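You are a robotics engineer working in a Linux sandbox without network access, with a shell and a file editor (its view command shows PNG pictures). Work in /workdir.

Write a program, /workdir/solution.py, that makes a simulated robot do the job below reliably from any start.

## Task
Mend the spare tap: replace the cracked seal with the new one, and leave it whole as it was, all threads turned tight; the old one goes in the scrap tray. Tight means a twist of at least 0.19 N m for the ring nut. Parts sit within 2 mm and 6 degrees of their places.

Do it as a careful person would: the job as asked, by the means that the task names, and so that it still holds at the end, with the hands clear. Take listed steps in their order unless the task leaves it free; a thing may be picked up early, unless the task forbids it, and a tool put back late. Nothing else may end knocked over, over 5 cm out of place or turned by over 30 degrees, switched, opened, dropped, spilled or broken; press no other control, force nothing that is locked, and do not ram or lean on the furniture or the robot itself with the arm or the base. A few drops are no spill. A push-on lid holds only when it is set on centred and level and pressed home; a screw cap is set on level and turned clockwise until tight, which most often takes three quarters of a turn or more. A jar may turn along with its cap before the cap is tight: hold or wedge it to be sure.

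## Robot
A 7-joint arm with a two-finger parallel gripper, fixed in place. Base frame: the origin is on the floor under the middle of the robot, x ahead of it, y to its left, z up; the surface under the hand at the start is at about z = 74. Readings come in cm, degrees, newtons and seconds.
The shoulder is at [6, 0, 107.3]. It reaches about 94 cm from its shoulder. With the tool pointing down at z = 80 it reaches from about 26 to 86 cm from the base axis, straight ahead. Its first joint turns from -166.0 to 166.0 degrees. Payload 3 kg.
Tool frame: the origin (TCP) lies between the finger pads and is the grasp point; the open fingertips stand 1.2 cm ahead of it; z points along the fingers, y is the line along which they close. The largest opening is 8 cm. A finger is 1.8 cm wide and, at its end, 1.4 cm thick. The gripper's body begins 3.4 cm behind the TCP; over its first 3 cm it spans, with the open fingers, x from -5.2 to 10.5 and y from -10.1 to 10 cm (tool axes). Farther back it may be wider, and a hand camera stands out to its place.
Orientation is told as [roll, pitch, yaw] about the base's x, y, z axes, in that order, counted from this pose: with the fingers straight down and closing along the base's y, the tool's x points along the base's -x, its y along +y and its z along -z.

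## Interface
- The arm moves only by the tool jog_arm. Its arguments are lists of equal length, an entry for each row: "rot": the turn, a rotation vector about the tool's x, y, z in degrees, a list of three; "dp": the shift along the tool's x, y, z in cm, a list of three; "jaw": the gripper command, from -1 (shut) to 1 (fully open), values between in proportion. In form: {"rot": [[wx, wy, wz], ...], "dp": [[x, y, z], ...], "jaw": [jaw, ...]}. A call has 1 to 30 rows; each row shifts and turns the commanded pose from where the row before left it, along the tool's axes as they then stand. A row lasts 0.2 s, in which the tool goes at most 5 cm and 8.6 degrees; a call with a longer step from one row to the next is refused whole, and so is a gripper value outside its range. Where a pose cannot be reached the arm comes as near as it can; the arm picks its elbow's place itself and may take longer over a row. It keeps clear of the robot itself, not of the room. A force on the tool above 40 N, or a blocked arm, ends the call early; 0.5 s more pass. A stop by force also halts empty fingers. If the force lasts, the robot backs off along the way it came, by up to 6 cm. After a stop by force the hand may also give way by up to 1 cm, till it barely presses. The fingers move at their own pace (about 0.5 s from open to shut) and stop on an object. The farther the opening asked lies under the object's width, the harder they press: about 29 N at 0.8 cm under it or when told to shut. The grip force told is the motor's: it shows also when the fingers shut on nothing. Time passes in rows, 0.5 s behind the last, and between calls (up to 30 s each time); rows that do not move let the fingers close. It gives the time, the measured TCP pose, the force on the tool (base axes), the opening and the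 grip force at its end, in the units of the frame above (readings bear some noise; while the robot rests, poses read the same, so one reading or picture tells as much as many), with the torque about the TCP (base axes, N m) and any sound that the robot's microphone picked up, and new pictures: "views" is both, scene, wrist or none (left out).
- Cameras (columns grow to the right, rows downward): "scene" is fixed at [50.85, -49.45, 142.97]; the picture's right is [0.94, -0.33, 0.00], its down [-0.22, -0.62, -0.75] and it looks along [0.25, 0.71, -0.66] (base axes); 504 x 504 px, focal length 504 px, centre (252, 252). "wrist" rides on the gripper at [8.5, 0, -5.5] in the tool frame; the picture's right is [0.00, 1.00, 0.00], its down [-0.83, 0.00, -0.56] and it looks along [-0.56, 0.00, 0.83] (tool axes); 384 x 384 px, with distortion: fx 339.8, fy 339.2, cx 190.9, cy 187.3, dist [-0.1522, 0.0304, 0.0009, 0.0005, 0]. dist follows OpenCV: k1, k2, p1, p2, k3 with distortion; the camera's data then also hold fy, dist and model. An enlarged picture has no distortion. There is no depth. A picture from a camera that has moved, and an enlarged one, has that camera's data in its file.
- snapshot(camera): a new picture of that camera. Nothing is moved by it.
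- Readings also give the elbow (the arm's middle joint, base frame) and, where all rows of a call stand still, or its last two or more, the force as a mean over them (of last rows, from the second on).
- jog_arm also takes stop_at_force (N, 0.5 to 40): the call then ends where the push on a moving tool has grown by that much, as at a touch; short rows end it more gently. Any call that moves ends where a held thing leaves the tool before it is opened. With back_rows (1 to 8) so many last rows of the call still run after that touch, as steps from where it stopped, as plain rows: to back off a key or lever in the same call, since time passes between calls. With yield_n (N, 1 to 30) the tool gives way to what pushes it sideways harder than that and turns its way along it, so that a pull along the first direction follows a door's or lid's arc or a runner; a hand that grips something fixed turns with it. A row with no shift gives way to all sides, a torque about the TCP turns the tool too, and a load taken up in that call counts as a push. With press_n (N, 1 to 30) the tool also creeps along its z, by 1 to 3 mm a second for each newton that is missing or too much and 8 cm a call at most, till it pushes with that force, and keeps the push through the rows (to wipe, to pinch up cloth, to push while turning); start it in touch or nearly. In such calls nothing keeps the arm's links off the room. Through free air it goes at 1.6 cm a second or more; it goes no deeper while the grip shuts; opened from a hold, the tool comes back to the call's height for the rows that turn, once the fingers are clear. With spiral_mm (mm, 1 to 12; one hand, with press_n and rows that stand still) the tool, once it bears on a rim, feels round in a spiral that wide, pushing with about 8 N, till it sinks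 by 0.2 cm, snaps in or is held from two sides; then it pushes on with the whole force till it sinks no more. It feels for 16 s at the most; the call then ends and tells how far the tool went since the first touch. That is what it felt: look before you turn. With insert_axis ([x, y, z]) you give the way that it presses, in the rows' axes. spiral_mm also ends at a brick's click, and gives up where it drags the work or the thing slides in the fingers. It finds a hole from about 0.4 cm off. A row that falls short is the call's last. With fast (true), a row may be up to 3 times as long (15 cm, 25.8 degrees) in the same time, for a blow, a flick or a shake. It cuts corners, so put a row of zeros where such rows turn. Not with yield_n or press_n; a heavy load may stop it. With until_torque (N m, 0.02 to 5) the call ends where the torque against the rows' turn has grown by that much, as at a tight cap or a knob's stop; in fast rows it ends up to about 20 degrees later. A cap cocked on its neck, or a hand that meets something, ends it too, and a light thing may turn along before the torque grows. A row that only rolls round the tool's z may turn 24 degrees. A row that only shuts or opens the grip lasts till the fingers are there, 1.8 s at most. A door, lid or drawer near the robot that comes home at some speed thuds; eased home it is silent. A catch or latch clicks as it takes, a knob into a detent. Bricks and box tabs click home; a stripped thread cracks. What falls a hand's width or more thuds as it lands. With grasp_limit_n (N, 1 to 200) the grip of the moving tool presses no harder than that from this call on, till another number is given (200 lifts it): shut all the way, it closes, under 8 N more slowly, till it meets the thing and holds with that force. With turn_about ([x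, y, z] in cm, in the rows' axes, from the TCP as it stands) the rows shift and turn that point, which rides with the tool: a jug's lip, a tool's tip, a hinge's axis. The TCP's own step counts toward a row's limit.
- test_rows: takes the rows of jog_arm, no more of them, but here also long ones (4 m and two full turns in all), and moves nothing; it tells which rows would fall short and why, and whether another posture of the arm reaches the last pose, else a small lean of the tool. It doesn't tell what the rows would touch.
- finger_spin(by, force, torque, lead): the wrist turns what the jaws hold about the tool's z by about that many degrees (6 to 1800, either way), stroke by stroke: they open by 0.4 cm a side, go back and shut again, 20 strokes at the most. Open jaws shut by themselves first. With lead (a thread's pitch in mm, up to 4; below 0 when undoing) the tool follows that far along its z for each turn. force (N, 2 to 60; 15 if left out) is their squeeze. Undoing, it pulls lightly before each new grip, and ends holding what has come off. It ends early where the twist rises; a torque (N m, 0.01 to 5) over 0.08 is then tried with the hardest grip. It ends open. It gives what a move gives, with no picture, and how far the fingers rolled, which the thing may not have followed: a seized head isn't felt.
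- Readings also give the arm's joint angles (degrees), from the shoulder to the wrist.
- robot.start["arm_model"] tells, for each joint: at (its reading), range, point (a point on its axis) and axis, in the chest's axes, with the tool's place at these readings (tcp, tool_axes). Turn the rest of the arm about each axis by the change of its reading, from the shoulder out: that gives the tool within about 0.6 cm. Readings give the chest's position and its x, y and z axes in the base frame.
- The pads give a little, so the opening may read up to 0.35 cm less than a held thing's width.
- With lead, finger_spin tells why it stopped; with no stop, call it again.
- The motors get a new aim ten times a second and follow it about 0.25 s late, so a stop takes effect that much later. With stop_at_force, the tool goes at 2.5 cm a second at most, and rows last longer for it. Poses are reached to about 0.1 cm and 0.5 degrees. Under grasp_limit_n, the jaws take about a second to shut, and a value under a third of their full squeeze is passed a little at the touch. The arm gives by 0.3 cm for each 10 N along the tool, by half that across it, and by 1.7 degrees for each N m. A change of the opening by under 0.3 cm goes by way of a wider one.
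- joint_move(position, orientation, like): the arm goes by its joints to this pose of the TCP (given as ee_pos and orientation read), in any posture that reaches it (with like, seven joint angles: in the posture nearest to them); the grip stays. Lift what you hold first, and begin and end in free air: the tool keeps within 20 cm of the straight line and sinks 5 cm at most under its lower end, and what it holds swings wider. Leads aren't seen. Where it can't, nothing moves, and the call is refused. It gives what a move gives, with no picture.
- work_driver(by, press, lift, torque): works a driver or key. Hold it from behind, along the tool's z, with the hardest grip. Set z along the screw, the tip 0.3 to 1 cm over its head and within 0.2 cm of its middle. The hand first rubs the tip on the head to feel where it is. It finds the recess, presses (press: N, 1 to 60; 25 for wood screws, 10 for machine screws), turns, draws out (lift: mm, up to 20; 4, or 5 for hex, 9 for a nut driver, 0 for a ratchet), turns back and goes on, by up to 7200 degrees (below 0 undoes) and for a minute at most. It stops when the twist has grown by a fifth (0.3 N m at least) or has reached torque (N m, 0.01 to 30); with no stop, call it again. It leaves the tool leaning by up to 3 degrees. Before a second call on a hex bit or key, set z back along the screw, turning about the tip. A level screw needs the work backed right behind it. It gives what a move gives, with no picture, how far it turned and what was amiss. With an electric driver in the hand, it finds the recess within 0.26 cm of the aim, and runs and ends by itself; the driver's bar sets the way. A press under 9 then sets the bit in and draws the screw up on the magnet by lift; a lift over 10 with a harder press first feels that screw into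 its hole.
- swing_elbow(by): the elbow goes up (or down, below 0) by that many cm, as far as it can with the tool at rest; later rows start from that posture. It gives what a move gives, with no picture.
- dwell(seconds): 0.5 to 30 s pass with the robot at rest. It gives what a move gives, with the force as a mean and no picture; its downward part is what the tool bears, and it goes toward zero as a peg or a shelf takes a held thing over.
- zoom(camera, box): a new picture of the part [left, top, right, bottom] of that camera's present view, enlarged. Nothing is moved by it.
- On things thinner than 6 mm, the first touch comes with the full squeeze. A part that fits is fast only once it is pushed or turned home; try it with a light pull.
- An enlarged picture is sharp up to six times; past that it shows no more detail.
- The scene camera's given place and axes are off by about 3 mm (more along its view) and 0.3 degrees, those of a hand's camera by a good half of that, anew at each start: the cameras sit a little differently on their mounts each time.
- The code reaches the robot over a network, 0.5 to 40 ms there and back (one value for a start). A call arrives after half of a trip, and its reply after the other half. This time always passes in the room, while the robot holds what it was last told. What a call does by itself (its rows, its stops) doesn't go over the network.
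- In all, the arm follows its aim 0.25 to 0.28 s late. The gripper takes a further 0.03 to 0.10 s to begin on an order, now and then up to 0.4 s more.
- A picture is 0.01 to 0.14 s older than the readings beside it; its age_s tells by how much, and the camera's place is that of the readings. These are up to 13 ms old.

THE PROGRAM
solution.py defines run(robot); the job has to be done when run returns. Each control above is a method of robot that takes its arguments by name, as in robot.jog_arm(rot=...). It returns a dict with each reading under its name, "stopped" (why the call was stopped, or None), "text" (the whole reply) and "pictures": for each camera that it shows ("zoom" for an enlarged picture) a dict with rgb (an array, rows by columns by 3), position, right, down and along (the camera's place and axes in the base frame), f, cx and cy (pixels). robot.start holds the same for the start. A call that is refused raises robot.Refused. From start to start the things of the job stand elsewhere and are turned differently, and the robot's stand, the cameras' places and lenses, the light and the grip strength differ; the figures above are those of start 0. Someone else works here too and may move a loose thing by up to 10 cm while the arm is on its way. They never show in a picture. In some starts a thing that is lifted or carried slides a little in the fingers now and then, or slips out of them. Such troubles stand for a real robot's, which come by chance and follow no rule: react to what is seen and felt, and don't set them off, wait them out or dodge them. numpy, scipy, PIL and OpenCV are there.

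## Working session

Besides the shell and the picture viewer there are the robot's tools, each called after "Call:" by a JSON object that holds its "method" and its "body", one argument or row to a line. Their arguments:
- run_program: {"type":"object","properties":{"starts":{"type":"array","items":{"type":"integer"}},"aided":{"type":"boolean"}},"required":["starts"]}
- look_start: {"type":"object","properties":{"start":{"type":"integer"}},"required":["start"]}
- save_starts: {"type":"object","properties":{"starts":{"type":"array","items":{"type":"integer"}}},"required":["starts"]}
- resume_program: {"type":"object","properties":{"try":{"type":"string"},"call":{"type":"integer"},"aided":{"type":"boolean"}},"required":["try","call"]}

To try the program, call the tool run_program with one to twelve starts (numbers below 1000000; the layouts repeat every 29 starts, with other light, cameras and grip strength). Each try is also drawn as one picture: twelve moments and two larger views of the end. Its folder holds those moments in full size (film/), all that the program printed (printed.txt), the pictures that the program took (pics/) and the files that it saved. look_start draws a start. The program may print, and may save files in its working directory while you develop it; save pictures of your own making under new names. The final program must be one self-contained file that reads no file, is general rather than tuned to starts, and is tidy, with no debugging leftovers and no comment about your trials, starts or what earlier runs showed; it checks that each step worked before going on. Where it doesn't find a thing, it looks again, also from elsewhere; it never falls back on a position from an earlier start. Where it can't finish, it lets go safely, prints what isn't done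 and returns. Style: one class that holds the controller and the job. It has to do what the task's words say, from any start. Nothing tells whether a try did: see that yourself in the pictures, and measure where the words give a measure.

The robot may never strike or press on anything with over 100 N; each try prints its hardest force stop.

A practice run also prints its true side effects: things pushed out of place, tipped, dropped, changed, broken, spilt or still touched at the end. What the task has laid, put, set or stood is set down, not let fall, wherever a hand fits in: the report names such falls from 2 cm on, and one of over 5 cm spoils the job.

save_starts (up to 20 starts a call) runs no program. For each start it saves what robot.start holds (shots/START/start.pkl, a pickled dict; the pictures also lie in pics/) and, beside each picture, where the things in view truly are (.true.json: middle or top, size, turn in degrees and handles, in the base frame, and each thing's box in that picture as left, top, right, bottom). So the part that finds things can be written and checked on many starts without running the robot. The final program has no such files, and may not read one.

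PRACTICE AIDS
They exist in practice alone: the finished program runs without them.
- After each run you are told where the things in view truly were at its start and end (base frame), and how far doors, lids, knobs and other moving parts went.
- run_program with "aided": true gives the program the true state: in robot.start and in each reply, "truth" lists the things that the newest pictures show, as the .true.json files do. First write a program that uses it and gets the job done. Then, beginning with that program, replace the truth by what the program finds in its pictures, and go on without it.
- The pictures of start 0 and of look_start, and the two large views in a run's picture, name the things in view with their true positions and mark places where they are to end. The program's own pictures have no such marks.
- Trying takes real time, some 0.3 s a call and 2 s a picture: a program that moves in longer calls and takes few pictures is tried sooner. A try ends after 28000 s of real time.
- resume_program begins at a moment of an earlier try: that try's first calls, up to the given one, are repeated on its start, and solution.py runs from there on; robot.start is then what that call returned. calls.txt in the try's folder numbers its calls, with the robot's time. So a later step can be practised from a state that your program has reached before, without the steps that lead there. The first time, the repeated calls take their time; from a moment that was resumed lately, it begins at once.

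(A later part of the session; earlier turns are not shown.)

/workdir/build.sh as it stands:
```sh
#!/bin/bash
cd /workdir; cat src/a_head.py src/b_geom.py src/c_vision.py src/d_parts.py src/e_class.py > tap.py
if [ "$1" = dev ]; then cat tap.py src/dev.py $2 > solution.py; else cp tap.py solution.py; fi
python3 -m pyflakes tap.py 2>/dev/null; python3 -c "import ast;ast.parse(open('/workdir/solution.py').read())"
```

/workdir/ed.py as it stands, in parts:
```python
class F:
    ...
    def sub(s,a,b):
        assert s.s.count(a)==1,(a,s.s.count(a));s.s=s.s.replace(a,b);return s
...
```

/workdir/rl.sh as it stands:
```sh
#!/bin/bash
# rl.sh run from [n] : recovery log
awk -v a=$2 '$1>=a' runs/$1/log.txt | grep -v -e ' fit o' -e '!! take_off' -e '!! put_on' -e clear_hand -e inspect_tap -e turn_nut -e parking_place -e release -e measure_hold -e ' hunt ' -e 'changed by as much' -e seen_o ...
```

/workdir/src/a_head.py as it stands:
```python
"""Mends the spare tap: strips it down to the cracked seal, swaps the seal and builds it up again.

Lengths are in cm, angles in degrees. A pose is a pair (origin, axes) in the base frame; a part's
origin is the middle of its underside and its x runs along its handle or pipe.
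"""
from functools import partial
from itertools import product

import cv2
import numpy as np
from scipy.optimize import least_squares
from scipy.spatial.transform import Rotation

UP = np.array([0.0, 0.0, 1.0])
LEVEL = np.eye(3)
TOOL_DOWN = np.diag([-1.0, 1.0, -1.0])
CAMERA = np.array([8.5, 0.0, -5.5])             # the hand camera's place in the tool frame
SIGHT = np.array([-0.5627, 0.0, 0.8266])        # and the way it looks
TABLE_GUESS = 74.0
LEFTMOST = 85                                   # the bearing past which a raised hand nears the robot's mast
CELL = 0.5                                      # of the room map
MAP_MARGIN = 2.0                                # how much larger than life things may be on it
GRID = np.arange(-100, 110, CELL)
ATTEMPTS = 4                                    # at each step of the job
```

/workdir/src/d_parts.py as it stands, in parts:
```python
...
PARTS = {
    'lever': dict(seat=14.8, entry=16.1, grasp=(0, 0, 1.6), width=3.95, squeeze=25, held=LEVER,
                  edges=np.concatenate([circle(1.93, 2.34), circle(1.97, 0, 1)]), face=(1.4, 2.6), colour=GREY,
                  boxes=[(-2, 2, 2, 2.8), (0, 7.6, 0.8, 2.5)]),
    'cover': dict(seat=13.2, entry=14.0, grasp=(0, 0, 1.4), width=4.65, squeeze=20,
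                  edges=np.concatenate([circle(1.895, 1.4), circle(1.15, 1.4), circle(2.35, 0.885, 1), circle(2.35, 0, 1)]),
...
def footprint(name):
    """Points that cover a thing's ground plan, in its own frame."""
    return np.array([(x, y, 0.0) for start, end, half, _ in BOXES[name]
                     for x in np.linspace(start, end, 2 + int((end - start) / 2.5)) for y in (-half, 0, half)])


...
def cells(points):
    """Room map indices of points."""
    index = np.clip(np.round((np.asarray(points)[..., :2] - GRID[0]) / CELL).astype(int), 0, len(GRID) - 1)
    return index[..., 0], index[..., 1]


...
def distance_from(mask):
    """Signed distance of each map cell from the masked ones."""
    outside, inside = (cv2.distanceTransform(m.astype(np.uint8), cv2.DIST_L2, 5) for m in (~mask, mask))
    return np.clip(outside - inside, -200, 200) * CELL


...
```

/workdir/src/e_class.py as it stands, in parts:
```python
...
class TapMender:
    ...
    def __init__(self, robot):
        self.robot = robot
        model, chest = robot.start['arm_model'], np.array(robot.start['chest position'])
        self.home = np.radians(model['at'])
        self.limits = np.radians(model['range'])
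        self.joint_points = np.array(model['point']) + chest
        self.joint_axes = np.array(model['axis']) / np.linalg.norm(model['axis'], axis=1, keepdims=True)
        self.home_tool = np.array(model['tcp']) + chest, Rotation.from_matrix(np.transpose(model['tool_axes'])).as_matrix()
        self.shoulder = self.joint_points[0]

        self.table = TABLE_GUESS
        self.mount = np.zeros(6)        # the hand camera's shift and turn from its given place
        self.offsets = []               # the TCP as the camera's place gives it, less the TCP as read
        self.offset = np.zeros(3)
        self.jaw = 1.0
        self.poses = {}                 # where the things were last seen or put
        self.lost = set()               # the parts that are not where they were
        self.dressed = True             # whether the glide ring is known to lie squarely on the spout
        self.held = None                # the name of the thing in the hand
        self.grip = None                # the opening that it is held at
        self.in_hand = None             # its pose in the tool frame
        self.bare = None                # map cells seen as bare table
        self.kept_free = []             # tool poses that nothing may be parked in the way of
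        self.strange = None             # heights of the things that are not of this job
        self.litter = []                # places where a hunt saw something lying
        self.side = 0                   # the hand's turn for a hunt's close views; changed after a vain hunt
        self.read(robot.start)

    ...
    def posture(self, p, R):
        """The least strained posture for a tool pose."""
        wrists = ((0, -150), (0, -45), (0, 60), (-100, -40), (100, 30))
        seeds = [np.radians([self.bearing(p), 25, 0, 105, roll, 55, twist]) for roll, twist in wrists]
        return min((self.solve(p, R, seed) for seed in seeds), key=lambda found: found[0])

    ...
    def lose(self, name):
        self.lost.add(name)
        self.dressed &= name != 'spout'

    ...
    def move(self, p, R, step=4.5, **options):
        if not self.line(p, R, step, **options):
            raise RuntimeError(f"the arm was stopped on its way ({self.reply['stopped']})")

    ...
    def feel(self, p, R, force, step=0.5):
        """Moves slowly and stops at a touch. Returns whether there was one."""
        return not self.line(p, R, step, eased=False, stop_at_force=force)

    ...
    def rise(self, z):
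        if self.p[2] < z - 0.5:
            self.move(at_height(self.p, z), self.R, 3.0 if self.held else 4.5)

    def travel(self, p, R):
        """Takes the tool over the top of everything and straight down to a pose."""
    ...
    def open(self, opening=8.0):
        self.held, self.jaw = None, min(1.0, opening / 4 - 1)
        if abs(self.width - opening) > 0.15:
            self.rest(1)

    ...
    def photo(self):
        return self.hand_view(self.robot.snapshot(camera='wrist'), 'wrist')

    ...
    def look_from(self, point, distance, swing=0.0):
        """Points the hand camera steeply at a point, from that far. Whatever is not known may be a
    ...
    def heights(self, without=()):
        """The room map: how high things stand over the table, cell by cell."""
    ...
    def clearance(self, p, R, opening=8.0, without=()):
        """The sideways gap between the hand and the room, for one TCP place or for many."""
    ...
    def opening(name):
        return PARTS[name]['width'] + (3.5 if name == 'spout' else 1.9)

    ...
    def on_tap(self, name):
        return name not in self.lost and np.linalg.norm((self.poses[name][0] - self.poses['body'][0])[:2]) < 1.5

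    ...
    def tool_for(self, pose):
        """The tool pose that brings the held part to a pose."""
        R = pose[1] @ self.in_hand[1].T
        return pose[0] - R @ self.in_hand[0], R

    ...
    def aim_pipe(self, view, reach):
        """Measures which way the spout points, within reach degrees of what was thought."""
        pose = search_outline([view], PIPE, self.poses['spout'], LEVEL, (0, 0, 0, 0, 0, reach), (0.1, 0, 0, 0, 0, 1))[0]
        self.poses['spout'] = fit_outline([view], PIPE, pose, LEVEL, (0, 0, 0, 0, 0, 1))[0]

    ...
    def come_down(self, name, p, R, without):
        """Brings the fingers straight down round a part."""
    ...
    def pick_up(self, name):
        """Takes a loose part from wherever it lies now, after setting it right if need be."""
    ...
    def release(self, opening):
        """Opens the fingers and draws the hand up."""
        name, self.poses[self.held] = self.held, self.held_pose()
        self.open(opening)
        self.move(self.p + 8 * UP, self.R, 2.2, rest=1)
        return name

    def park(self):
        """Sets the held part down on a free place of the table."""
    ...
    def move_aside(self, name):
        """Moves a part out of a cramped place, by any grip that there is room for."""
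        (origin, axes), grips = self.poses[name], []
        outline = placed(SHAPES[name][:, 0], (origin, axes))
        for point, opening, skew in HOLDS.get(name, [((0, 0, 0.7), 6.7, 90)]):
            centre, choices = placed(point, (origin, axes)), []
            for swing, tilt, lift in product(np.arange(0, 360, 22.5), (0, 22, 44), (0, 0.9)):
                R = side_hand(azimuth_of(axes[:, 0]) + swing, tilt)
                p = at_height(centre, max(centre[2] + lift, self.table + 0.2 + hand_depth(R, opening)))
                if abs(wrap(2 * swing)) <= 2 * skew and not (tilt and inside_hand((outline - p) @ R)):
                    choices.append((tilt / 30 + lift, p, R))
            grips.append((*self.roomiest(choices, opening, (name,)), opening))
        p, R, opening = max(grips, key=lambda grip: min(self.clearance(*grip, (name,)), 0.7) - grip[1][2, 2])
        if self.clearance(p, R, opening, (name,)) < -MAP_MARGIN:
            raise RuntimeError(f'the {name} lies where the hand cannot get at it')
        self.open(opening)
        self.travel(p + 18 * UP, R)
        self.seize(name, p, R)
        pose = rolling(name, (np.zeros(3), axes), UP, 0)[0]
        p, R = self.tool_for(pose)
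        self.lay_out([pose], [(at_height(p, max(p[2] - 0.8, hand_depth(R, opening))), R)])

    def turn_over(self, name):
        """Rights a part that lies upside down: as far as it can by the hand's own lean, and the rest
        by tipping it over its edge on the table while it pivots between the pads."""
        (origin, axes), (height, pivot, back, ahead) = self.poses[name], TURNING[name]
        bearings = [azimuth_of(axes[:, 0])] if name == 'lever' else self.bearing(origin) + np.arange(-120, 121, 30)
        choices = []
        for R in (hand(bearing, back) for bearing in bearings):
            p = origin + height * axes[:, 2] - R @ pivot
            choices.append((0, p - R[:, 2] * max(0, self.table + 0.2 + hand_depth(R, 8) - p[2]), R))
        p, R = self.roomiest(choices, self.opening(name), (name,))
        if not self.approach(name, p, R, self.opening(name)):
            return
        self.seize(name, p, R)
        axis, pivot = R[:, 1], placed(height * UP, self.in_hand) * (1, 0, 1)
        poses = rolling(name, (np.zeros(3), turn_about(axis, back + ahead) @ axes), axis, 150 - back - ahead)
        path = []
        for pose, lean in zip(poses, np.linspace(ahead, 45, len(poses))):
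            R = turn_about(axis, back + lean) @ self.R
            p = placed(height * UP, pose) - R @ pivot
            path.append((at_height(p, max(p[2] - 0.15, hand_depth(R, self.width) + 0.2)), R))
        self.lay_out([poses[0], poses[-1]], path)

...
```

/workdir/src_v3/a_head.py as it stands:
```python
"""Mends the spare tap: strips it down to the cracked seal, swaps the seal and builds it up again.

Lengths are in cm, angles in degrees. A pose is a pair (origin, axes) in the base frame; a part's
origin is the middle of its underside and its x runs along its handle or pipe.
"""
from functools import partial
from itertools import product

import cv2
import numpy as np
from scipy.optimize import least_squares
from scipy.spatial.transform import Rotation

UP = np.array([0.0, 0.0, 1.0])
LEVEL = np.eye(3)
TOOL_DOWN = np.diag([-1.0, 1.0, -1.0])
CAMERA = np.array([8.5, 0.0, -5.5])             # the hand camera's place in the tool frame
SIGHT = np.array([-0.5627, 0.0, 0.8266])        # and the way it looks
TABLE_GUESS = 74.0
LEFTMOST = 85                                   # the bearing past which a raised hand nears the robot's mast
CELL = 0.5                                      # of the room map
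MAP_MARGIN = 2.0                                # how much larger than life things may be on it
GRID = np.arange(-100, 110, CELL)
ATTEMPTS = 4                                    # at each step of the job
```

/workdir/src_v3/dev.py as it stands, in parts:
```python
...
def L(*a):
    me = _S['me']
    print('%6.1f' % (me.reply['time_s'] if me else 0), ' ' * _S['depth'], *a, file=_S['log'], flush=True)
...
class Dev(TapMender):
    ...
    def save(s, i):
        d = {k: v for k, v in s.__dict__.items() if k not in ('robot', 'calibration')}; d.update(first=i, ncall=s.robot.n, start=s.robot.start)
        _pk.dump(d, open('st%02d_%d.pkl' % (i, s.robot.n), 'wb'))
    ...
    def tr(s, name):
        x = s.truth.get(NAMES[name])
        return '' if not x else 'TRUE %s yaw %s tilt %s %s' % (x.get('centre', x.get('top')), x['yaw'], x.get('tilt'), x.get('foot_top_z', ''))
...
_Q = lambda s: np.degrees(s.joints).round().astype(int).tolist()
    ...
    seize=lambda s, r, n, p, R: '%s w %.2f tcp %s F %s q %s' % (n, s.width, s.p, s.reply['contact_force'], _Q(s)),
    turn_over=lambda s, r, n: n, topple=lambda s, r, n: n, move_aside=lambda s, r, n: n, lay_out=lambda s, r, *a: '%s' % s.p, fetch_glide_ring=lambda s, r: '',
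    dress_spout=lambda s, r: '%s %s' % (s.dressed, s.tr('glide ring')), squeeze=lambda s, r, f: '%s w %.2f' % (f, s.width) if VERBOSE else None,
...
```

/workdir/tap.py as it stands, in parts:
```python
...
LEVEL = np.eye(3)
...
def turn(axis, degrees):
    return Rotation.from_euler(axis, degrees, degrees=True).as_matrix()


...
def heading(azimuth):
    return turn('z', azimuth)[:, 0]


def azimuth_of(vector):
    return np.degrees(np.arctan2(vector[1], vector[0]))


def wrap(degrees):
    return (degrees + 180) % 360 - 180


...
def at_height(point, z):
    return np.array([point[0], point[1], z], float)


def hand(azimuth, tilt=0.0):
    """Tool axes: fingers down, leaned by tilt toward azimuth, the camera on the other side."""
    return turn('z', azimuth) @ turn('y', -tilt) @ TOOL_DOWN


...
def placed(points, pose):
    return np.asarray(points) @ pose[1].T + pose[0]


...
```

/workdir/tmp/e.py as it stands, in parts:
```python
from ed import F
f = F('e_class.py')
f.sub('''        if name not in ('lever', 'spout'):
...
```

Call:
{"method": "run_program", "body": {
  "starts": [1012,1013,1014,1015,1016,1017,1018,1019,1020,1021,1022,1023],
  "aided": true
}}

```text
start 1012: the program ran to its end; ended at 633 s after 411 calls; force stops 0; side effects: none; picture: runs/046_start1012/film.png
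truly, at the start (base frame, cm): tap body middle [63.9, 22.0, 82.2], turned -116.0 degrees; new seal middle [49.8, 10.1, 74.5], turned 82.0 degrees; tap spout middle [58.4, 24.7, 82.7], turned -116.0 degrees; glide ring middle [63.9, 22.0, 85.0], turned -116.0 degrees; cover ring middle [63.9, 22.0, 87.9], turned -116.0 degrees; tap lever middle [61.4, 23.2, 90.0], turned -116.0 degrees; ring nut middle [63.9, 22.0, 86.4], turned -116.0 degrees; cracked seal middle [63.9, 22.0, 79.0], turned -116.0 degrees; scrap top [61.9, -5.7, 74.4], turned -103.0 degrees
truly, at the end (base frame, cm): tap body middle [63.9, 22.0, 82.2], turned -117.0 degrees; new seal middle [64.0, 22.0, 79.0], turned 77.0 degrees; tap spout middle [58.5, 24.8, 82.7], turned -118.0 degrees; glide ring middle [63.9, 21.9, 85.0], turned -121.0 degrees; cover ring middle [64.0, 22.1, 87.9], turned -117.0 degrees; tap lever middle [61.5, 23.3, 90.0], turned -117.0 degrees; ring nut middle [63.9, 22.0, 86.4], turned -79.0 degrees; cracked seal middle [61.5, -5.2, 74.9], turned -128.0 degrees; scrap top [61.9, -5.6, 74.4], turned -103.0 degrees; leaflet middle [89.1, 11.1, 87.3], turned -86.0 degrees; scrap tray middle [61.9, -5.6, 75.2], turned -103.0 degrees
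The tap is whole again with its new seal, and the old seal lies in the tray.

start 1013: the program ran to its end; ended at 634 s after 420 calls; force stops 0; side effects: none; picture: runs/046_start1013/film.png
truly, at the start (base frame, cm): tap body middle [69.1, 18.7, 82.2], turned -91.0 degrees; new seal middle [57.0, 20.0, 74.5], turned -116.0 degrees; tap spout middle [62.8, 18.8, 82.7], turned -91.0 degrees; glide ring middle [69.0, 18.7, 85.0], turned -91.0 degrees; cover ring middle [69.1, 18.7, 87.9], turned -91.0 degrees; tap lever middle [66.3, 18.7, 90.0], turned -91.0 degrees; ring nut middle [69.1, 18.7, 86.4], turned -91.0 degrees; cracked seal middle [69.0, 18.7, 79.0], turned -91.0 degrees; scrap top [58.8, -0.9, 74.4], turned -59.0 degrees
truly, at the end (base frame, cm): tap body middle [69.1, 18.7, 82.2], turned -91.0 degrees; new seal middle [69.1, 18.7, 79.0], turned -146.0 degrees; tap spout middle [62.9, 19.0, 82.7], turned -93.0 degrees; glide ring middle [69.1, 18.7, 85.0], turned -93.0 degrees; cover ring middle [69.0, 18.7, 87.9], turned -90.0 degrees; tap lever middle [66.3, 18.7, 90.0], turned -91.0 degrees; ring nut middle [69.1, 18.7, 86.4], turned -170.0 degrees; cracked seal middle [58.6, -0.3, 74.9], turned -96.0 degrees; scrap top [58.9, -0.9, 74.4], turned -59.0 degrees; leaflet middle [93.2, 4.6, 87.3], turned -77.0 degrees; scrap tray middle [58.9, -0.9, 75.2], turned -59.0 degrees
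The tap is whole again with its new seal, and the old seal lies in the tray.

start 1014: the program ran to its end; ended at 610 s after 382 calls; force stops 0; side effects: none; picture: runs/046_start1014/film.png
truly, at the start (base frame, cm): tap body middle [23.5, 66.7, 82.2], turned -64.0 degrees; new seal middle [46.0, 72.1, 74.5], turned -27.0 degrees; tap spout middle [18.0, 64.0, 82.7], turned -64.0 degrees; glide ring middle [23.5, 66.7, 85.0], turned -64.0 degrees; cover ring middle [23.5, 66.7, 87.9], turned -64.0 degrees; tap lever middle [21.0, 65.5, 90.0], turned -64.0 degrees; ring nut middle [23.5, 66.7, 86.4], turned -64.0 degrees; cracked seal middle [23.5, 66.7, 79.0], turned -64.0 degrees; scrap top [42.2, 56.0, 74.4], turned -64.0 degrees
truly, at the end (base frame, cm): tap body middle [23.6, 66.7, 82.2], turned -64.0 degrees; new seal middle [23.6, 66.8, 79.0], turned -62.0 degrees; tap spout middle [18.0, 64.1, 82.7], turned -65.0 degrees; glide ring middle [23.6, 66.7, 85.0], turned -72.0 degrees; cover ring middle [23.6, 66.8, 87.9], turned -64.0 degrees; tap lever middle [21.1, 65.5, 90.0], turned -64.0 degrees; ring nut middle [23.6, 66.7, 86.4], turned -140.0 degrees; cracked seal middle [41.5, 56.0, 74.9], turned -66.0 degrees; scrap top [42.2, 56.0, 74.4], turned -64.0 degrees; scrap tray middle [42.2, 56.0, 75.2], turned -64.0 degrees; leaflet middle [55.4, 93.1, 87.3], turned -48.0 degrees
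The tap is whole again with its new seal, and the old seal lies in the tray.

start 1015: the program ran to its end; ended at 653 s after 427 calls; force stops 0; side effects: none; picture: runs/046_start1015/film.png
truly, at the start (base frame, cm): tap body middle [76.7, 27.7, 82.2], turned -39.0 degrees; new seal middle [69.3, -14.2, 74.5], turned -44.0 degrees; tap spout middle [72.8, 22.9, 82.7], turned -39.0 degrees; glide ring middle [76.6, 27.7, 85.0], turned -39.0 degrees; cover ring middle [76.7, 27.7, 87.9], turned -39.0 degrees; tap lever middle [74.9, 25.6, 90.0], turned -39.0 degrees; ring nut middle [76.7, 27.7, 86.4], turned -39.0 degrees; cracked seal middle [76.7, 27.7, 79.0], turned -39.0 degrees; scrap top [71.7, 8.6, 74.4], turned 107.0 degrees; soap bottle middle [65.0, -29.0, 79.4], turned -90.0 degrees; pump collar middle [56.0, -32.0, 75.4], turned -90.0 degrees
truly, at the end (base frame, cm): tap body middle [76.7, 27.7, 82.2], turned -39.0 degrees; new seal middle [76.7, 27.7, 79.0], turned -13.0 degrees; tap spout middle [72.9, 22.9, 82.7], turned -39.0 degrees; glide ring middle [76.8, 27.7, 85.0], turned -40.0 degrees; cover ring middle [76.8, 27.7, 87.9], turned -43.0 degrees; tap lever middle [74.9, 25.6, 90.0], turned -39.0 degrees; ring nut middle [76.7, 27.7, 86.4], turned -118.0 degrees; cracked seal middle [71.1, 9.2, 74.9], turned -49.0 degrees; scrap top [71.7, 8.6, 74.4], turned 107.0 degrees; scrap tray middle [71.7, 8.6, 75.2], turned 107.0 degrees; leaflet middle [103.9, 10.1, 87.3], turned -93.0 degrees
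Trying to put back the cover: the fingers shut to 0.0 cm instead of on the cover
The tap is whole again with its new seal, and the old seal lies in the tray.

start 1016: the program ran to its end; ended at 640 s after 389 calls; force stops 0; side effects: none; picture: runs/046_start1016/film.png
truly, at the start (base frame, cm): tap body middle [66.1, 26.8, 82.2], turned -121.0 degrees; new seal middle [68.5, 3.3, 74.5], turned 135.0 degrees; tap spout middle [60.8, 30.0, 82.7], turned -121.0 degrees; glide ring middle [66.0, 26.8, 85.0], turned -121.0 degrees; cover ring middle [66.1, 26.8, 87.9], turned -121.0 degrees; tap lever middle [63.7, 28.2, 90.0], turned -121.0 degrees; ring nut middle [66.1, 26.8, 86.4], turned -121.0 degrees; cracked seal middle [66.1, 26.8, 79.0], turned -121.0 degrees; scrap top [48.4, 15.0, 74.4], turned 179.0 degrees; scrap tray middle [48.4, 15.0, 75.2], turned 179.0 degrees; soap bottle middle [55.0, -29.0, 79.4], turned -90.0 degrees
truly, at the end (base frame, cm): tap body middle [66.1, 26.8, 82.2], turned -121.0 degrees; new seal middle [66.1, 26.7, 79.0], turned 137.0 degrees; tap spout middle [60.8, 29.9, 82.7], turned -121.0 degrees; glide ring middle [66.1, 26.7, 85.0], turned -122.0 degrees; cover ring middle [66.1, 26.8, 87.9], turned -122.0 degrees; tap lever middle [63.7, 28.2, 90.0], turned -121.0 degrees; ring nut middle [66.1, 26.8, 86.4], turned -92.0 degrees; cracked seal middle [47.7, 13.8, 74.9], turned -116.0 degrees; scrap top [48.3, 14.2, 74.4], turned 178.0 degrees; leaflet middle [91.4, 23.5, 87.3], turned -91.0 degrees; scrap tray middle [48.3, 14.2, 75.2], turned 178.0 degrees
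Trying to put back the lever: the lever left the fingers
The tap is whole again with its new seal, and the old seal lies in the tray.

start 1017: the program ran to its end; ended at 779 s after 487 calls; force stops 0; side effects: none; picture: runs/046_start1017/film.png
truly, at the start (base frame, cm): tap body middle [74.8, 8.5, 82.2], turned -93.0 degrees; new seal middle [61.6, -10.3, 74.5], turned 31.0 degrees; tap spout middle [68.5, 8.8, 82.7], turned -93.0 degrees; glide ring middle [74.7, 8.5, 85.0], turned -93.0 degrees; cover ring middle [74.7, 8.5, 87.9], turned -93.0 degrees; tap lever middle [72.0, 8.6, 90.0], turned -93.0 degrees; ring nut middle [74.7, 8.5, 86.4], turned -93.0 degrees; cracked seal middle [74.7, 8.5, 79.0], turned -93.0 degrees; scrap top [74.4, -12.1, 74.4], turned 107.0 degrees
truly, at the end (base frame, cm): tap body middle [74.8, 8.5, 82.2], turned -93.0 degrees; new seal middle [74.8, 8.4, 79.0], turned -77.0 degrees; tap spout middle [68.6, 8.8, 82.7], turned -94.0 degrees; glide ring middle [74.8, 8.4, 85.0], turned -94.0 degrees; cover ring middle [74.8, 8.4, 87.9], turned -93.0 degrees; tap lever middle [72.0, 8.6, 90.0], turned -93.0 degrees; ring nut middle [74.8, 8.5, 86.4], turned -95.0 degrees; cracked seal middle [74.0, -11.6, 74.9], turned -82.0 degrees; scrap top [74.5, -12.1, 74.4], turned 107.0 degrees; leaflet middle [97.0, -1.1, 87.3], turned -95.0 degrees; scrap tray middle [74.5, -12.1, 75.2], turned 107.0 degrees
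Trying to take off the nut: the nut left the fingers
Trying to take off the nut: the nut left the fingers
The tap is whole again with its new seal, and the old seal lies in the tray.

start 1018: the program ran to its end; ended at 707 s after 466 calls; force stops 0; side effects: none; picture: runs/046_start1018/film.png
truly, at the start (base frame, cm): tap body middle [64.4, 17.5, 82.2], turned -24.0 degrees; new seal middle [45.5, -3.1, 74.5], turned 83.0 degrees; tap spout middle [61.9, 11.9, 82.7], turned -24.0 degrees; glide ring middle [64.4, 17.5, 85.0], turned -24.0 degrees; cover ring middle [64.4, 17.5, 87.9], turned -24.0 degrees; tap lever middle [63.3, 15.0, 90.0], turned -24.0 degrees; ring nut middle [64.4, 17.5, 86.4], turned -24.0 degrees; cracked seal middle [64.4, 17.5, 79.0], turned -24.0 degrees; scrap top [67.4, -0.6, 74.4], turned -167.0 degrees; scrap tray middle [67.4, -0.6, 75.2], turned -167.0 degrees
truly, at the end (base frame, cm): tap body middle [64.4, 17.5, 82.2], turned -24.0 degrees; new seal middle [64.4, 17.6, 79.0], turned 124.0 degrees; tap spout middle [61.8, 12.0, 82.7], turned -25.0 degrees; glide ring middle [64.5, 17.5, 85.0], turned -25.0 degrees; cover ring middle [64.3, 17.5, 87.9], turned -24.0 degrees; tap lever middle [63.3, 15.0, 90.0], turned -24.0 degrees; ring nut middle [64.4, 17.5, 86.4], turned -12.0 degrees; cracked seal middle [66.7, -0.4, 74.9], turned 3.0 degrees; scrap top [67.5, -0.6, 74.4], turned -167.0 degrees; leaflet middle [88.5, 15.0, 87.3], turned -96.0 degrees; scrap tray middle [67.5, -0.6, 75.2], turned -167.0 degrees
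Trying to fit the new seal: the new seal stands proud of its seat
The tap is whole again with its new seal, and the old seal lies in the tray.

start 1019: the program ran to its end; ended at 611 s after 393 calls; force stops 0; side effects: none; picture: runs/046_start1019/film.png
truly, at the start (base frame, cm): tap body middle [66.6, 19.5, 82.2], turned -127.0 degrees; new seal middle [55.2, -0.2, 74.5], turned 50.0 degrees; tap spout middle [61.6, 23.2, 82.7], turned -127.0 degrees; glide ring middle [66.5, 19.5, 85.0], turned -127.0 degrees; cover ring middle [66.6, 19.5, 87.9], turned -127.0 degrees; tap lever middle [64.4, 21.1, 90.0], turned -127.0 degrees; ring nut middle [66.6, 19.5, 86.4], turned -127.0 degrees; cracked seal middle [66.6, 19.5, 79.0], turned -127.0 degrees; scrap top [68.8, -6.2, 74.4], turned -59.0 degrees; scrap tray middle [68.8, -6.2, 75.2], turned -59.0 degrees
truly, at the end (base frame, cm): tap body middle [66.6, 19.5, 82.2], turned -127.0 degrees; new seal middle [66.6, 19.5, 79.0], turned 54.0 degrees; tap spout middle [61.7, 23.2, 82.7], turned -128.0 degrees; glide ring middle [66.6, 19.4, 85.0], turned -128.0 degrees; cover ring middle [66.5, 19.5, 87.9], turned -133.0 degrees; tap lever middle [64.4, 21.1, 90.0], turned -127.0 degrees; ring nut middle [66.6, 19.5, 86.4], turned -115.0 degrees; cracked seal middle [68.4, -5.7, 74.9], turned -134.0 degrees; scrap top [68.8, -6.2, 74.4], turned -59.0 degrees; leaflet middle [91.8, 10.5, 87.3], turned -86.0 degrees; scrap tray middle [68.8, -6.2, 75.2], turned -59.0 degrees
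The tap is whole again with its new seal, and the old seal lies in the tray.

start 1020: the program ran to its end; ended at 600 s after 386 calls; force stops 0; side effects: none; picture: runs/046_start1020/film.png
truly, at the start (base frame, cm): tap body middle [68.1, 20.6, 82.2], turned -145.0 degrees; new seal middle [51.6, 1.3, 74.5], turned 147.0 degrees; tap spout middle [64.5, 25.6, 82.7], turned -145.0 degrees; glide ring middle [68.1, 20.6, 85.0], turned -145.0 degrees; cover ring middle [68.1, 20.6, 87.9], turned -145.0 degrees; tap lever middle [66.5, 22.8, 90.0], turned -145.0 degrees; ring nut middle [68.1, 20.6, 86.4], turned -145.0 degrees; cracked seal middle [68.1, 20.6, 79.0], turned -145.0 degrees; scrap top [64.9, -6.2, 74.4], turned -117.0 degrees; pump collar middle [51.0, -32.0, 75.4], turned -90.0 degrees; soap bottle middle [60.0, -29.0, 79.4], turned -90.0 degrees
truly, at the end (base frame, cm): tap body middle [68.1, 20.6, 82.2], turned -145.0 degrees; new seal middle [68.2, 20.5, 79.0], turned 170.0 degrees; tap spout middle [64.5, 25.5, 82.7], turned -145.0 degrees; glide ring middle [68.1, 20.5, 85.0], turned -147.0 degrees; cover ring middle [68.1, 20.6, 87.9], turned -145.0 degrees; tap lever middle [66.5, 22.8, 90.0], turned -145.0 degrees; ring nut middle [68.1, 20.6, 86.4], turned -28.0 degrees; cracked seal middle [64.4, -5.4, 74.9], turned -152.0 degrees; scrap top [64.9, -6.2, 74.4], turned -117.0 degrees; leaflet middle [97.3, 17.5, 87.3], turned -83.0 degrees; scrap tray middle [64.9, -6.2, 75.2], turned -117.0 degrees
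The tap is whole again with its new seal, and the old seal lies in the tray.

start 1021: the program ran to its end; ended at 318 s after 173 calls; force stops 0; side effects: none; picture: runs/046_start1021/film.png
truly, at the start (base frame, cm): tap body middle [76.6, 3.7, 82.2], turned -122.0 degrees; new seal middle [57.7, 11.7, 74.5], turned 100.0 degrees; tap spout middle [71.4, 7.0, 82.7], turned -122.0 degrees; glide ring middle [76.6, 3.7, 85.0], turned -122.0 degrees; cover ring middle [76.6, 3.7, 87.9], turned -122.0 degrees; tap lever middle [74.3, 5.2, 90.0], turned -122.0 degrees; ring nut middle [76.6, 3.7, 86.4], turned -122.0 degrees; cracked seal middle [76.6, 3.7, 79.0], turned -122.0 degrees; scrap top [71.2, -21.3, 74.4], turned -69.0 degrees; pump collar middle [56.0, -42.0, 75.4], turned -90.0 degrees; soap bottle middle [65.0, -39.0, 79.4], turned -90.0 degrees; pump head middle [56.1, -51.5, 75.1], turned -90.0 degrees
truly, at the end (base frame, cm): tap body middle [76.6, 3.7, 82.2], turned -122.0 degrees; new seal middle [57.7, 11.7, 74.5], turned 100.0 degrees; tap spout middle [71.4, 7.0, 82.6], turned -123.0 degrees; glide ring middle [76.6, 3.7, 85.1], turned -123.0 degrees; cover ring middle [66.7, 23.6, 74.7], turned -122.0 degrees; tap lever middle [60.3, -6.8, 75.4], turned -122.0 degrees; ring nut middle [65.8, 7.7, 74.8], turned -15.0 degrees; cracked seal middle [76.7, 3.7, 79.0], turned -122.0 degrees; scrap top [71.2, -21.3, 74.4], turned -69.0 degrees; scrap tray middle [71.2, -21.3, 75.2], turned -69.0 degrees; leaflet middle [99.9, -3.6, 87.3], turned -95.0 degrees
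Trying to take off the nut: the nut left the fingers
Trying to take off the nut: the hand met something on its way down to the nut
Trying to take off the nut: the hand met something on its way down to the nut
Trying to take off the nut: the hand met something on its way down to the nut
Not done: take off the nut; take off the spout; put the old seal in the tray; fit the new seal; put back the spout; put back the nut; put back the cover; put back the lever

start 1022: the program ran to its end; ended at 721 s after 471 calls; force stops 0; side effects: none; picture: runs/046_start1022/film.png
truly, at the start (base frame, cm): tap body middle [9.0, 69.9, 82.2], turned -100.0 degrees; new seal middle [14.8, 49.7, 74.5], turned 22.0 degrees; tap spout middle [2.9, 71.0, 82.7], turned -100.0 degrees; glide ring middle [8.9, 70.0, 85.0], turned -100.0 degrees; cover ring middle [9.0, 69.9, 87.9], turned -100.0 degrees; tap lever middle [6.3, 70.4, 90.0], turned -100.0 degrees; ring nut middle [9.0, 69.9, 86.4], turned -100.0 degrees; cracked seal middle [9.0, 69.9, 79.0], turned -100.0 degrees; scrap top [28.8, 61.8, 74.4], turned -57.0 degrees
truly, at the end (base frame, cm): tap body middle [9.0, 69.9, 82.2], turned -99.0 degrees; new seal middle [9.0, 69.9, 79.0], turned 33.0 degrees; tap spout middle [3.0, 70.9, 82.7], turned -100.0 degrees; glide ring middle [9.1, 69.9, 85.0], turned -101.0 degrees; cover ring middle [9.1, 70.0, 87.9], turned -103.0 degrees; tap lever middle [6.3, 70.3, 90.0], turned -99.0 degrees; ring nut middle [9.0, 69.9, 86.4], turned -77.0 degrees; cracked seal middle [28.0, 61.3, 74.9], turned -100.0 degrees; scrap top [28.9, 61.8, 74.4], turned -58.0 degrees; scrap tray middle [28.9, 61.8, 75.2], turned -58.0 degrees; leaflet middle [32.1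, 93.4, 87.3], turned -53.0 degrees
Trying to put back the nut: the fingers shut to 0.0 cm instead of on the nut
Trying to put back the nut: the nut left the fingers
The tap is whole again with its new seal, and the old seal lies in the tray.

start 1023: the program ran to its end; ended at 661 s after 419 calls; force stops 0; side effects: none; picture: runs/046_start1023/film.png
truly, at the start (base frame, cm): tap body middle [52.7, 45.8, 82.2], turned -101.0 degrees; new seal middle [41.5, 25.6, 74.5], turned 12.0 degrees; tap spout middle [46.7, 47.0, 82.7], turned -101.0 degrees; glide ring middle [52.7, 45.8, 85.0], turned -101.0 degrees; cover ring middle [52.7, 45.8, 87.9], turned -101.0 degrees; tap lever middle [50.0, 46.4, 90.0], turned -101.0 degrees; ring nut middle [52.7, 45.8, 86.4], turned -101.0 degrees; cracked seal middle [52.7, 45.8, 79.0], turned -101.0 degrees; scrap top [56.9, 18.1, 74.4], turned -93.0 degrees; soap bottle middle [45.0, -4.0, 79.4], turned -90.0 degrees; pump collar middle [36.0, -7.0, 75.4], turned -90.0 degrees; scrap tray middle [56.9, 18.1, 75.2], turned -93.0 degrees; pump spring middle [53.0, -10.3, 76.7], turned -90.0 degrees; sponge fin middle [52.2, -15.5, 79.9], turned -90.0 degrees; pump barrel middle [59.0, -15.5, 81.4], turned -90.0 degrees; pump piston middle [59.0, -10.3, 77.5], turned -90.0 degrees
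truly, at the end (base frame, cm): tap body middle [52.8, 45.8, 82.2], turned -102.0 degrees; new seal middle [52.7, 45.8, 79.0], turned 93.0 degrees; tap spout middle [46.8, 47.0, 82.7], turned -102.0 degrees; glide ring middle [52.8, 45.7, 85.0], turned -104.0 degrees; cover ring middle [52.8, 45.7, 87.9], turned -101.0 degrees; tap lever middle [50.0, 46.4, 90.0], turned -102.0 degrees; ring nut middle [52.8, 45.8, 86.4], turned -80.0 degrees; cracked seal middle [55.9, 18.3, 74.9], turned -96.0 degrees; scrap top [56.9, 18.1, 74.4], turned -93.0 degrees; leaflet middle [79.1, 44.1, 87.3], turned -105.0 degrees; scrap tray middle [56.9, 18.1, 75.2], turned -93.0 degrees
Trying to fit the new seal: the hand met something on its way down to the new seal
The tap is whole again with its new seal, and the old seal lies in the tray.
```

```bash
cd /workdir && ./rl.sh 046_start1021 195 70; ls runs/046_start1021/*.pkl | grep st
```

```text
 217.1 STOP [61.59 25.26 95.32] [-1.3, 2.0, 0.4] [-0.17, -0.05, -0.04] 1.0 stopped in row 12: the held thing left the tool; the commanded pose is
 228.1 new_things v29 [[65.0, 6.7, 74.0], [71.0, 47.5, 74.0], [94.8, 35.8, 74.0]] 
 234.5 match nut [30, 31] 0.64/0 0.30/180 0.24/90 o017
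 234.5 examine nut [65. 6.75 73.97] True [65.81 7.61 73.97] az 0.0 lean 0 TRUE [65.8, 7.7, 74.8] yaw -15.0 tilt 0 [74.0, 75.7] 
 256.6 !! seize RuntimeError('the hand met something on its way down to the nut')
 256.6 !! move_aside RuntimeError('the hand met something on its way down to the nut')
 285.5 !! seize RuntimeError('the hand met something on its way down to the nut')
 285.5 !! move_aside RuntimeError('the hand met something on its way down to the nut')
 314.0 !! seize RuntimeError('the hand met something on its way down to the nut')
 314.0 !! move_aside RuntimeError('the hand met something on its way down to the nut')
runs/046_start1021/st00_0.pkl
runs/046_start1021/st01_34.pkl
runs/046_start1021/st02_34.pkl
runs/046_start1021/st03_55.pkl
runs/046_start1021/st04_125.pkl
runs/046_start1021/st04_147.pkl
runs/046_start1021/st04_160.pkl
runs/046_start1021/st04_173.pkl
runs/046_start1021/st04_76.pkl
runs/046_start1021/st05_173.pkl
runs/046_start1021/v001.pkl
runs/046_start1021/v002.pkl
runs/046_start1021/v003.pkl
runs/046_start1021/v004.pkl
runs/046_start1021/v005.pkl
runs/046_start1021/v006.pkl
runs/046_start1021/v007.pkl
runs/046_start1021/v008.pkl
runs/046_start1021/v009.pkl
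runs/046_start1021/v010.pkl
runs/046_start1021/v011.pkl
runs/046_start1021/v012.pkl
runs/046_start1021/v013.pkl
runs/046_start1021/v014.pkl
runs/046_start1021/v015.pkl
runs/046_start1021/v016.pkl
runs/046_start1021/v017.pkl
runs/046_start1021/v018.pkl
runs/046_start1021/v019.pkl
runs/046_start1021/v020.pkl
runs/046_start1021/v021.pkl
runs/046_start1021/v022.pkl
runs/046_start1021/v023.pkl
runs/046_start1021/v024.pkl
runs/046_start1021/v025.pkl
runs/046_start1021/v026.pkl
runs/046_start1021/v027.pkl
runs/046_start1021/v028.pkl
runs/046_start1021/v029.pkl
runs/046_start1021/v030.pkl
runs/046_start1021/v031.pkl
runs/046_start1021/v032.pkl
runs/046_start1021/v033.pkl
runs/046_start1021/v034.pkl
runs/046_start1021/v035.pkl
```

View /workdir/runs/046_start1021/film.png

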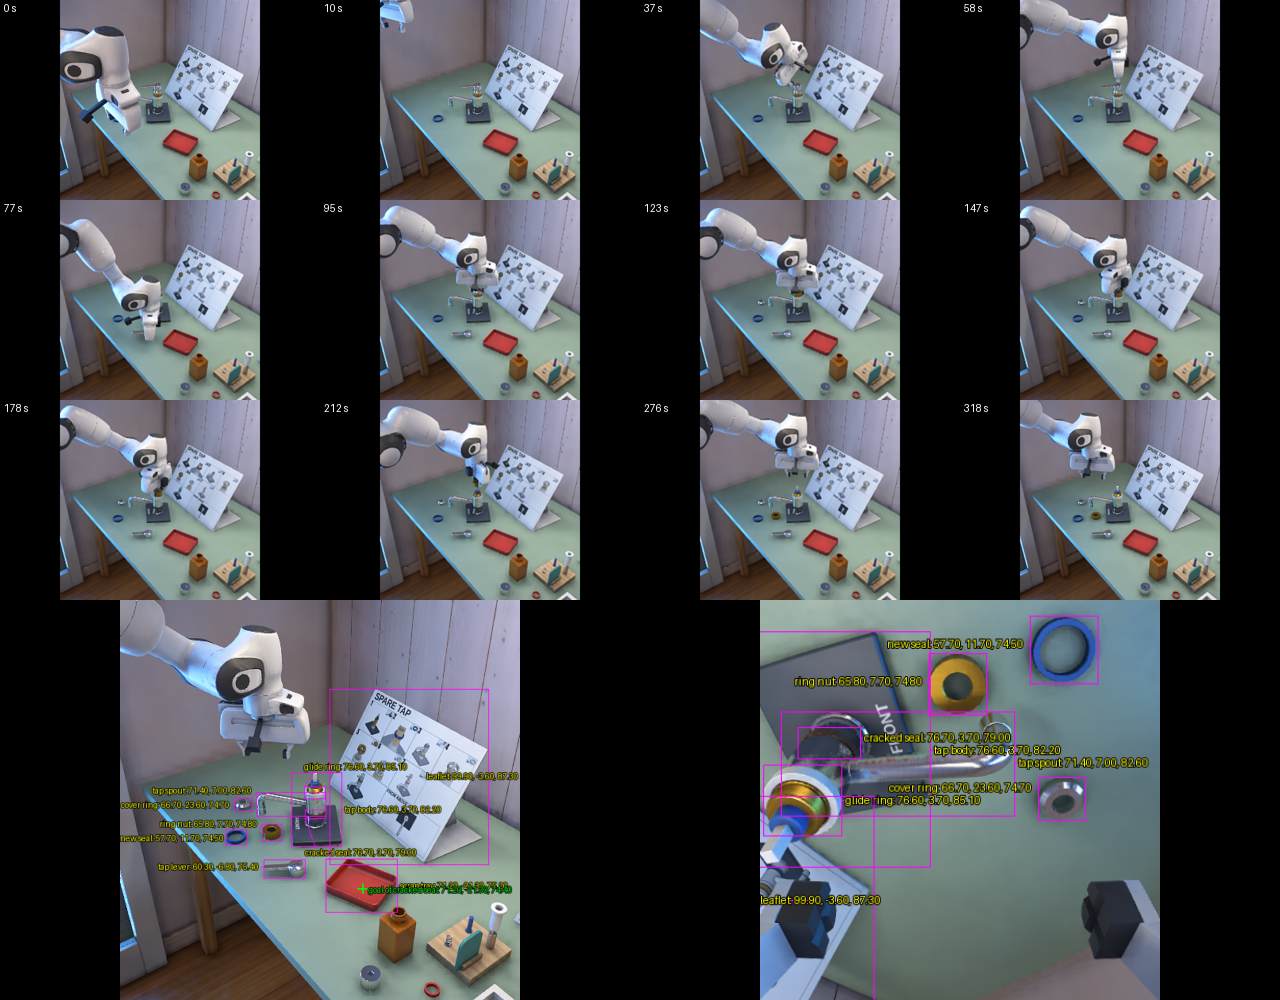

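```bash
cd /workdir && cp -r src src_v4 && PYTHONPATH=.:$PYTHONPATH python3 - <<'E'
from ed import F
F('e_class.py').sub("""        if self.clearance(p, R, opening, (name,)) < -MAP_MARGIN:
            raise RuntimeError(f'the {name} lies where the hand cannot get at it')
""","""        room = self.clearance(p, R, opening, (name,))
        if room < 0.5 and self.clearance(p, R, opening, (name, 'spout')) > room and self.swivel_from(name):
            return
        if room < -MAP_MARGIN:
            raise RuntimeError(f'the {name} lies where the hand cannot get at it')
""").sub("""    def turn_over(self, name):
""","""    def angle_on_tap(self, vector):
        return wrap(azimuth_of(vector) - azimuth_of(self.poses['body'][1][:, 0]))

    def pipe_grip(self, angle):
        \"\"\"The hand that straddles the far end of the pipe, when that points at an angle from the tap's front.\"\"\"
        origin, axes = self.poses['body']
        azimuth = azimuth_of(axes[:, 0]) + angle
        return origin + 11.2 * heading(azimuth) + 10.5 * UP, hand(azimuth + 180, 35)

    def swivel(self, goal):
        \"\"\"Swings the spout on the tap to an angle from its front, with the pipe loosely between the fingers.\"\"\"
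        for _ in range(4):
            self.look_from(placed((7, 0, 4), self.poses['spout']), 28)
            self.aim_pipe(self.photo(), 30)
            start = self.angle_on_tap(self.poses['spout'][1][:, 0])
            if abs(goal - start) < (10 if goal else 2.5):
                return
            p, R = self.pipe_grip(start)
            self.open(self.opening('spout'))
            self.travel(p + 12 * UP, R)
            self.come_down('spout', p, R, ('body',))
            self.open(PARTS['spout']['width'] + 0.4)
            for angle in np.linspace(start, goal + np.sign(goal - start), 2 + int(abs(goal - start) / 12))[1:]:
                if self.feel(*self.pipe_grip(angle), 5):
                    break
                self.poses['spout'] = self.poses['spout'][0], self.poses['body'][1] @ turn('z', angle)
            self.open(self.opening('spout'))
            self.rise(self.table + 23)
        raise RuntimeError('the spout does not swivel')

    def swivel_from(self, name):
        \"\"\"Swings the spout away from over a fallen part. Returns whether it could.\"\"\"
        if name == 'spout' or not self.on_tap('spout'):
            return False
        now, part = (self.angle_on_tap(v) for v in (self.poses['spout'][1][:, 0], self.poses[name][0] - self.poses['body'][0]))
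        for goal in sorted(part + np.array([-90, 90, -65, 65]), key=lambda goal: abs(goal) - 2 * abs(goal - part)):
            grips = [self.pipe_grip(angle) for angle in np.linspace(now, goal, 4)]
            if abs(goal - part) > abs(now - part) + 20 and abs(goal) < 120 \\
                    and all(self.clearance(p, R, without=('body',)) > 0 and self.posture(p, R)[0] < 1.5 for p, R in grips):
                self.swivelled = True
                self.swivel(goal)
                return True
        return False

    def turn_over(self, name):
""").sub("""        self.held = None                # the name""","""        self.swivelled = False          # whether the spout has been swung aside on the tap
        self.held = None                # the name""").sub("""                    step()
""","""                    step()
                    if self.swivelled:
                        self.swivel(0)
                        self.swivelled = False
""").save()
F('a_head.py').sub("ATTEMPTS = 4 ","ATTEMPTS = 5 ").save()
F('dev.py').sub("    turn_over=lambda","    swivel=lambda s, r, g: '%.0f now %.1f %s q %s' % (g, s.angle_on_tap(s.poses['spout'][1][:, 0]), s.tr('spout'), _Q(s)), swivel_from=lambda s, r, n: r,\n    turn_over=lambda").save()
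E
./res.sh 046_start1021/st04_125.pkl 4
```

```text
(no output)
```

Call:
{"method": "resume_program", "body": {
  "try": "046_start1021",
  "call": 125,
  "aided": true
}}

```text
start 1021: the program ran to its end; ended at 266 s after 30 calls; force stops 0; side effects: none; picture: runs/047_start1021/film.png
truly, at the start (base frame, cm): tap body middle [76.6, 3.7, 82.2], turned -122.0 degrees; new seal middle [57.7, 11.7, 74.5], turned 100.0 degrees; tap spout middle [71.4, 7.0, 82.7], turned -122.0 degrees; glide ring middle [76.6, 3.7, 85.0], turned -122.0 degrees; cover ring middle [76.6, 3.7, 87.9], turned -122.0 degrees; tap lever middle [74.3, 5.2, 90.0], turned -122.0 degrees; ring nut middle [76.6, 3.7, 86.4], turned -122.0 degrees; cracked seal middle [76.6, 3.7, 79.0], turned -122.0 degrees; scrap top [71.2, -21.3, 74.4], turned -69.0 degrees; pump collar middle [56.0, -42.0, 75.4], turned -90.0 degrees; soap bottle middle [65.0, -39.0, 79.4], turned -90.0 degrees; pump head middle [56.1, -51.5, 75.1], turned -90.0 degrees
truly, at the end (base frame, cm): tap body middle [76.6, 3.7, 82.2], turned -122.0 degrees; new seal middle [57.7, 11.7, 74.5], turned 100.0 degrees; tap spout middle [71.4, 7.0, 82.6], turned -122.0 degrees; glide ring middle [76.6, 3.7, 85.1], turned -123.0 degrees; cover ring middle [66.2, 25.1, 74.7], turned -128.0 degrees; tap lever middle [60.4, -6.9, 75.4], turned -122.0 degrees; ring nut middle [58.6, 29.7, 74.8], turned 1.0 degrees; cracked seal middle [76.7, 3.7, 79.0], turned -122.0 degrees; scrap top [71.2, -21.3, 74.4], turned -69.0 degrees
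The tap is whole again with its new seal, and the old seal lies in the tray.
```

```bash
cd /workdir && cat runs/047_start1021/log.txt | cut -c1-200; sed -n 118,130p runs/047_start1021/calls.txt; grep -n -B3 -A8 'left the' runs/046_start1021/log.txt | cut -c1-200 | head -30
```

```text
 223.2    new_things v1 [[67.5, 19.0, 74.0], [95.0, 36.2, 74.0]] 
 229.9     match nut [2, 3] 0.64/0 0.31/180 0.21/90 o002
 229.9    examine nut [67.5  19.   73.97] True [67.44 19.76 73.97] az 0.0 lean 0 TRUE [67.5, 19.8, 74.8] yaw 1.0 tilt 0 [74.0, 75.7] [4.1s]
 229.9   hunt nut [67.44 19.76 73.97] az 0.0 TRUE [67.5, 19.8, 74.8] yaw 1.0 tilt 0 [74.0, 75.7] [4.5s]
 239.1    fit o003 v4 120 [67.37 19.77 73.97] az 0.0 lean 0.0 share 0.98
 239.1   confirm nut True [67.37 19.77 73.97] az 0.0 TRUE [67.5, 19.8, 74.8] yaw 1.0 tilt 0 [74.0, 75.7] 
 246.8   grasp nut err [-0.   -0.04 -0.07] F [-0.6, 0.9, 0.1] [-0.03 -0.    1.78] pitch 0.0 w 4.60 q [19, 44, -1, 103, 1, 33, -106] clear 0.5 
 246.8   parking_place ('[58.54 29.55 73.97] az 122.8', 'clear 5.1') 
 254.3    fit o004 v5 120 [58.56 29.47 79.94] az 122.8 lean 0.4 share 0.95
 254.3   measure_hold nut {} [-0.02  0.01  1.83] pitch 0.4 w 4.60 -> [58.56 29.47 79.94] TRUE [58.6, 29.5, 80.9] yaw 1.0 tilt 0 [80.0, 81.7] 
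 259.7   STOP [58.53 29.6  75.78] [0.1, 0.2, 0.0] [-0.01, 0.02, -0.02] 4.6 stopped in row 8: the force on the tool changed by as much as was aske
 262.6   release nut [58.52 29.6  73.95] 
 262.6    fit o005 v6 120 [58.53 29.61 73.97] az 122.8 lean 0.0 share 0.97
 262.6   confirm nut True [58.53 29.61 73.97] az 122.8 TRUE [58.6, 29.7, 74.8] yaw 1.0 tilt 0 [74.0, 75.7] 
 262.6  take_off nut ===== 
 266.5  clear_hand  
118 204.9 s jog_arm
119 206.1 s jog_arm
120 208.2 s jog_arm
121 210.6 s jog_arm
122 212.7 s jog_arm
123 215.5 s jog_arm
124 216.5 s jog_arm
125 217.6 s jog_arm
126 218.5 s jog_arm
127 222.0 s joint_move
128 223.2 s jog_arm
129 223.2 s snapshot
130 224.9 s joint_move
49- 207.7    give_way False [76.55  3.59 88.34] F [0.18, -0.05, 0.04] 
50- 209.8   nut_is_free True 
51- 212.2   parking_place ('[58.54 29.55 73.97] az 168.5', 'clear 5.2') 
52: 217.1   STOP [61.59 25.26 95.32] [-1.3, 2.0, 0.4] [-0.17, -0.05, -0.04] 1.0 stopped in row 12: the held thing left the tool; the commanded pose is
53: 217.1   !! take_off RuntimeError('the nut left the fingers')
54- 219.2  clear_hand  
55- 224.0   fit o014 v27 89 [76.65  3.61 73.97] az 147.7 lean 0.0 share 0.85
56- 224.0   fit o015 v28 40 [76.54  3.56 73.97] az 147.7 lean 0.0 share 0.80
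57- 224.0  inspect_tap [76.54  3.56 73.97] az 147.7 TRUE [76.6, 3.7, 82.2] yaw -122.0 tilt 0 [74.0, 90.4] 
58- 228.1    new_things v29 [[65.0, 6.7, 74.0], [71.0, 47.5, 74.0], [94.8, 35.8, 74.0]] 
59- 234.5     match nut [30, 31] 0.64/0 0.30/180 0.24/90 o017
60- 234.5    examine nut [65.    6.75 73.97] True [65.81  7.61 73.97] az 0.0 lean 0 TRUE [65.8, 7.7, 74.8] yaw -15.0 tilt 0 [74.0, 75.7] [3.3s]
61- 234.5   hunt nut [65.81  7.61 73.97] az 0.0 TRUE [65.8, 7.7, 74.8] yaw -15.0 tilt 0 [74.0, 75.7] [3.6s]
```

```bash
cd /workdir && cat > tmp/under.py <<'E'
_done = set()
def _under(s, name, tag):
    if (name, tag) in _done: return False
    _done.add((name, tag))
    rng = np.random.default_rng(int(s.robot.start['pictures']['scene']['rgb'].sum()) + len(_done))
    ang, r = rng.uniform(-22, 22), rng.uniform(9.5, 14)
    o, a = s.poses['body']; sp = o + r * heading(azimuth_of(a[:, 0]) + ang)
    free = distance_from(s.heights(('spout', name)) > 0)
    if free[cells(sp)] < 3: L('SKIP', name); return False
    old = s.poses[name]; s.poses[name] = sp, LEVEL
    ok = s.swivel_from(name); s.poses[name] = old; s.swivelled = False
    if not ok: L('NOSWIVEL', name, ang); return False
    s.pick_up(name)
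    best = []
    for k in range(24):
        ax = turn('z', 15 * k + 0.1)
        if free[cells(placed(footprint(name), (sp, ax)))].min() > 0.2:
            p, R = s.tool_for((sp, ax)); c = s.clearance(p, R, s.width + 1)
            if s.posture(p, R)[0] < 1: best.append((min(c, 1) + rng.uniform(0, .1), k, p, R))
    c, _, p, R = max(best); L('UNDER', name, tag, 'ang %.0f r %.1f c %.1f' % (ang, r, c))
    if c < 0: s.park()
    else:
        s.travel(p + 18 * UP, R); s.move(p + UP, R); s.feel(p - UP, R, 3, 0.15); s.release(s.width + 1); s.rise(s.table + 23)
    s.swivel(0); s.lose(name); s.poses[name] = sp + 3, LEVEL; s.poses[name] = at_height(sp, s.table), LEVEL
    return True
_to, _po = Dev.take_off, Dev.put_on
def _take(s, name):
    _to(s, name)
    if name == 'nut' and _under(s, name, 'A'): _to(s, name)
def _put(s, name):
    if name in ('cover', 'lever'): _under(s, name, 'B')
    _po(s, name)
Dev.take_off, Dev.put_on = _take, _put
E
./build.sh dev tmp/under.py
```

```text
(no output)
```

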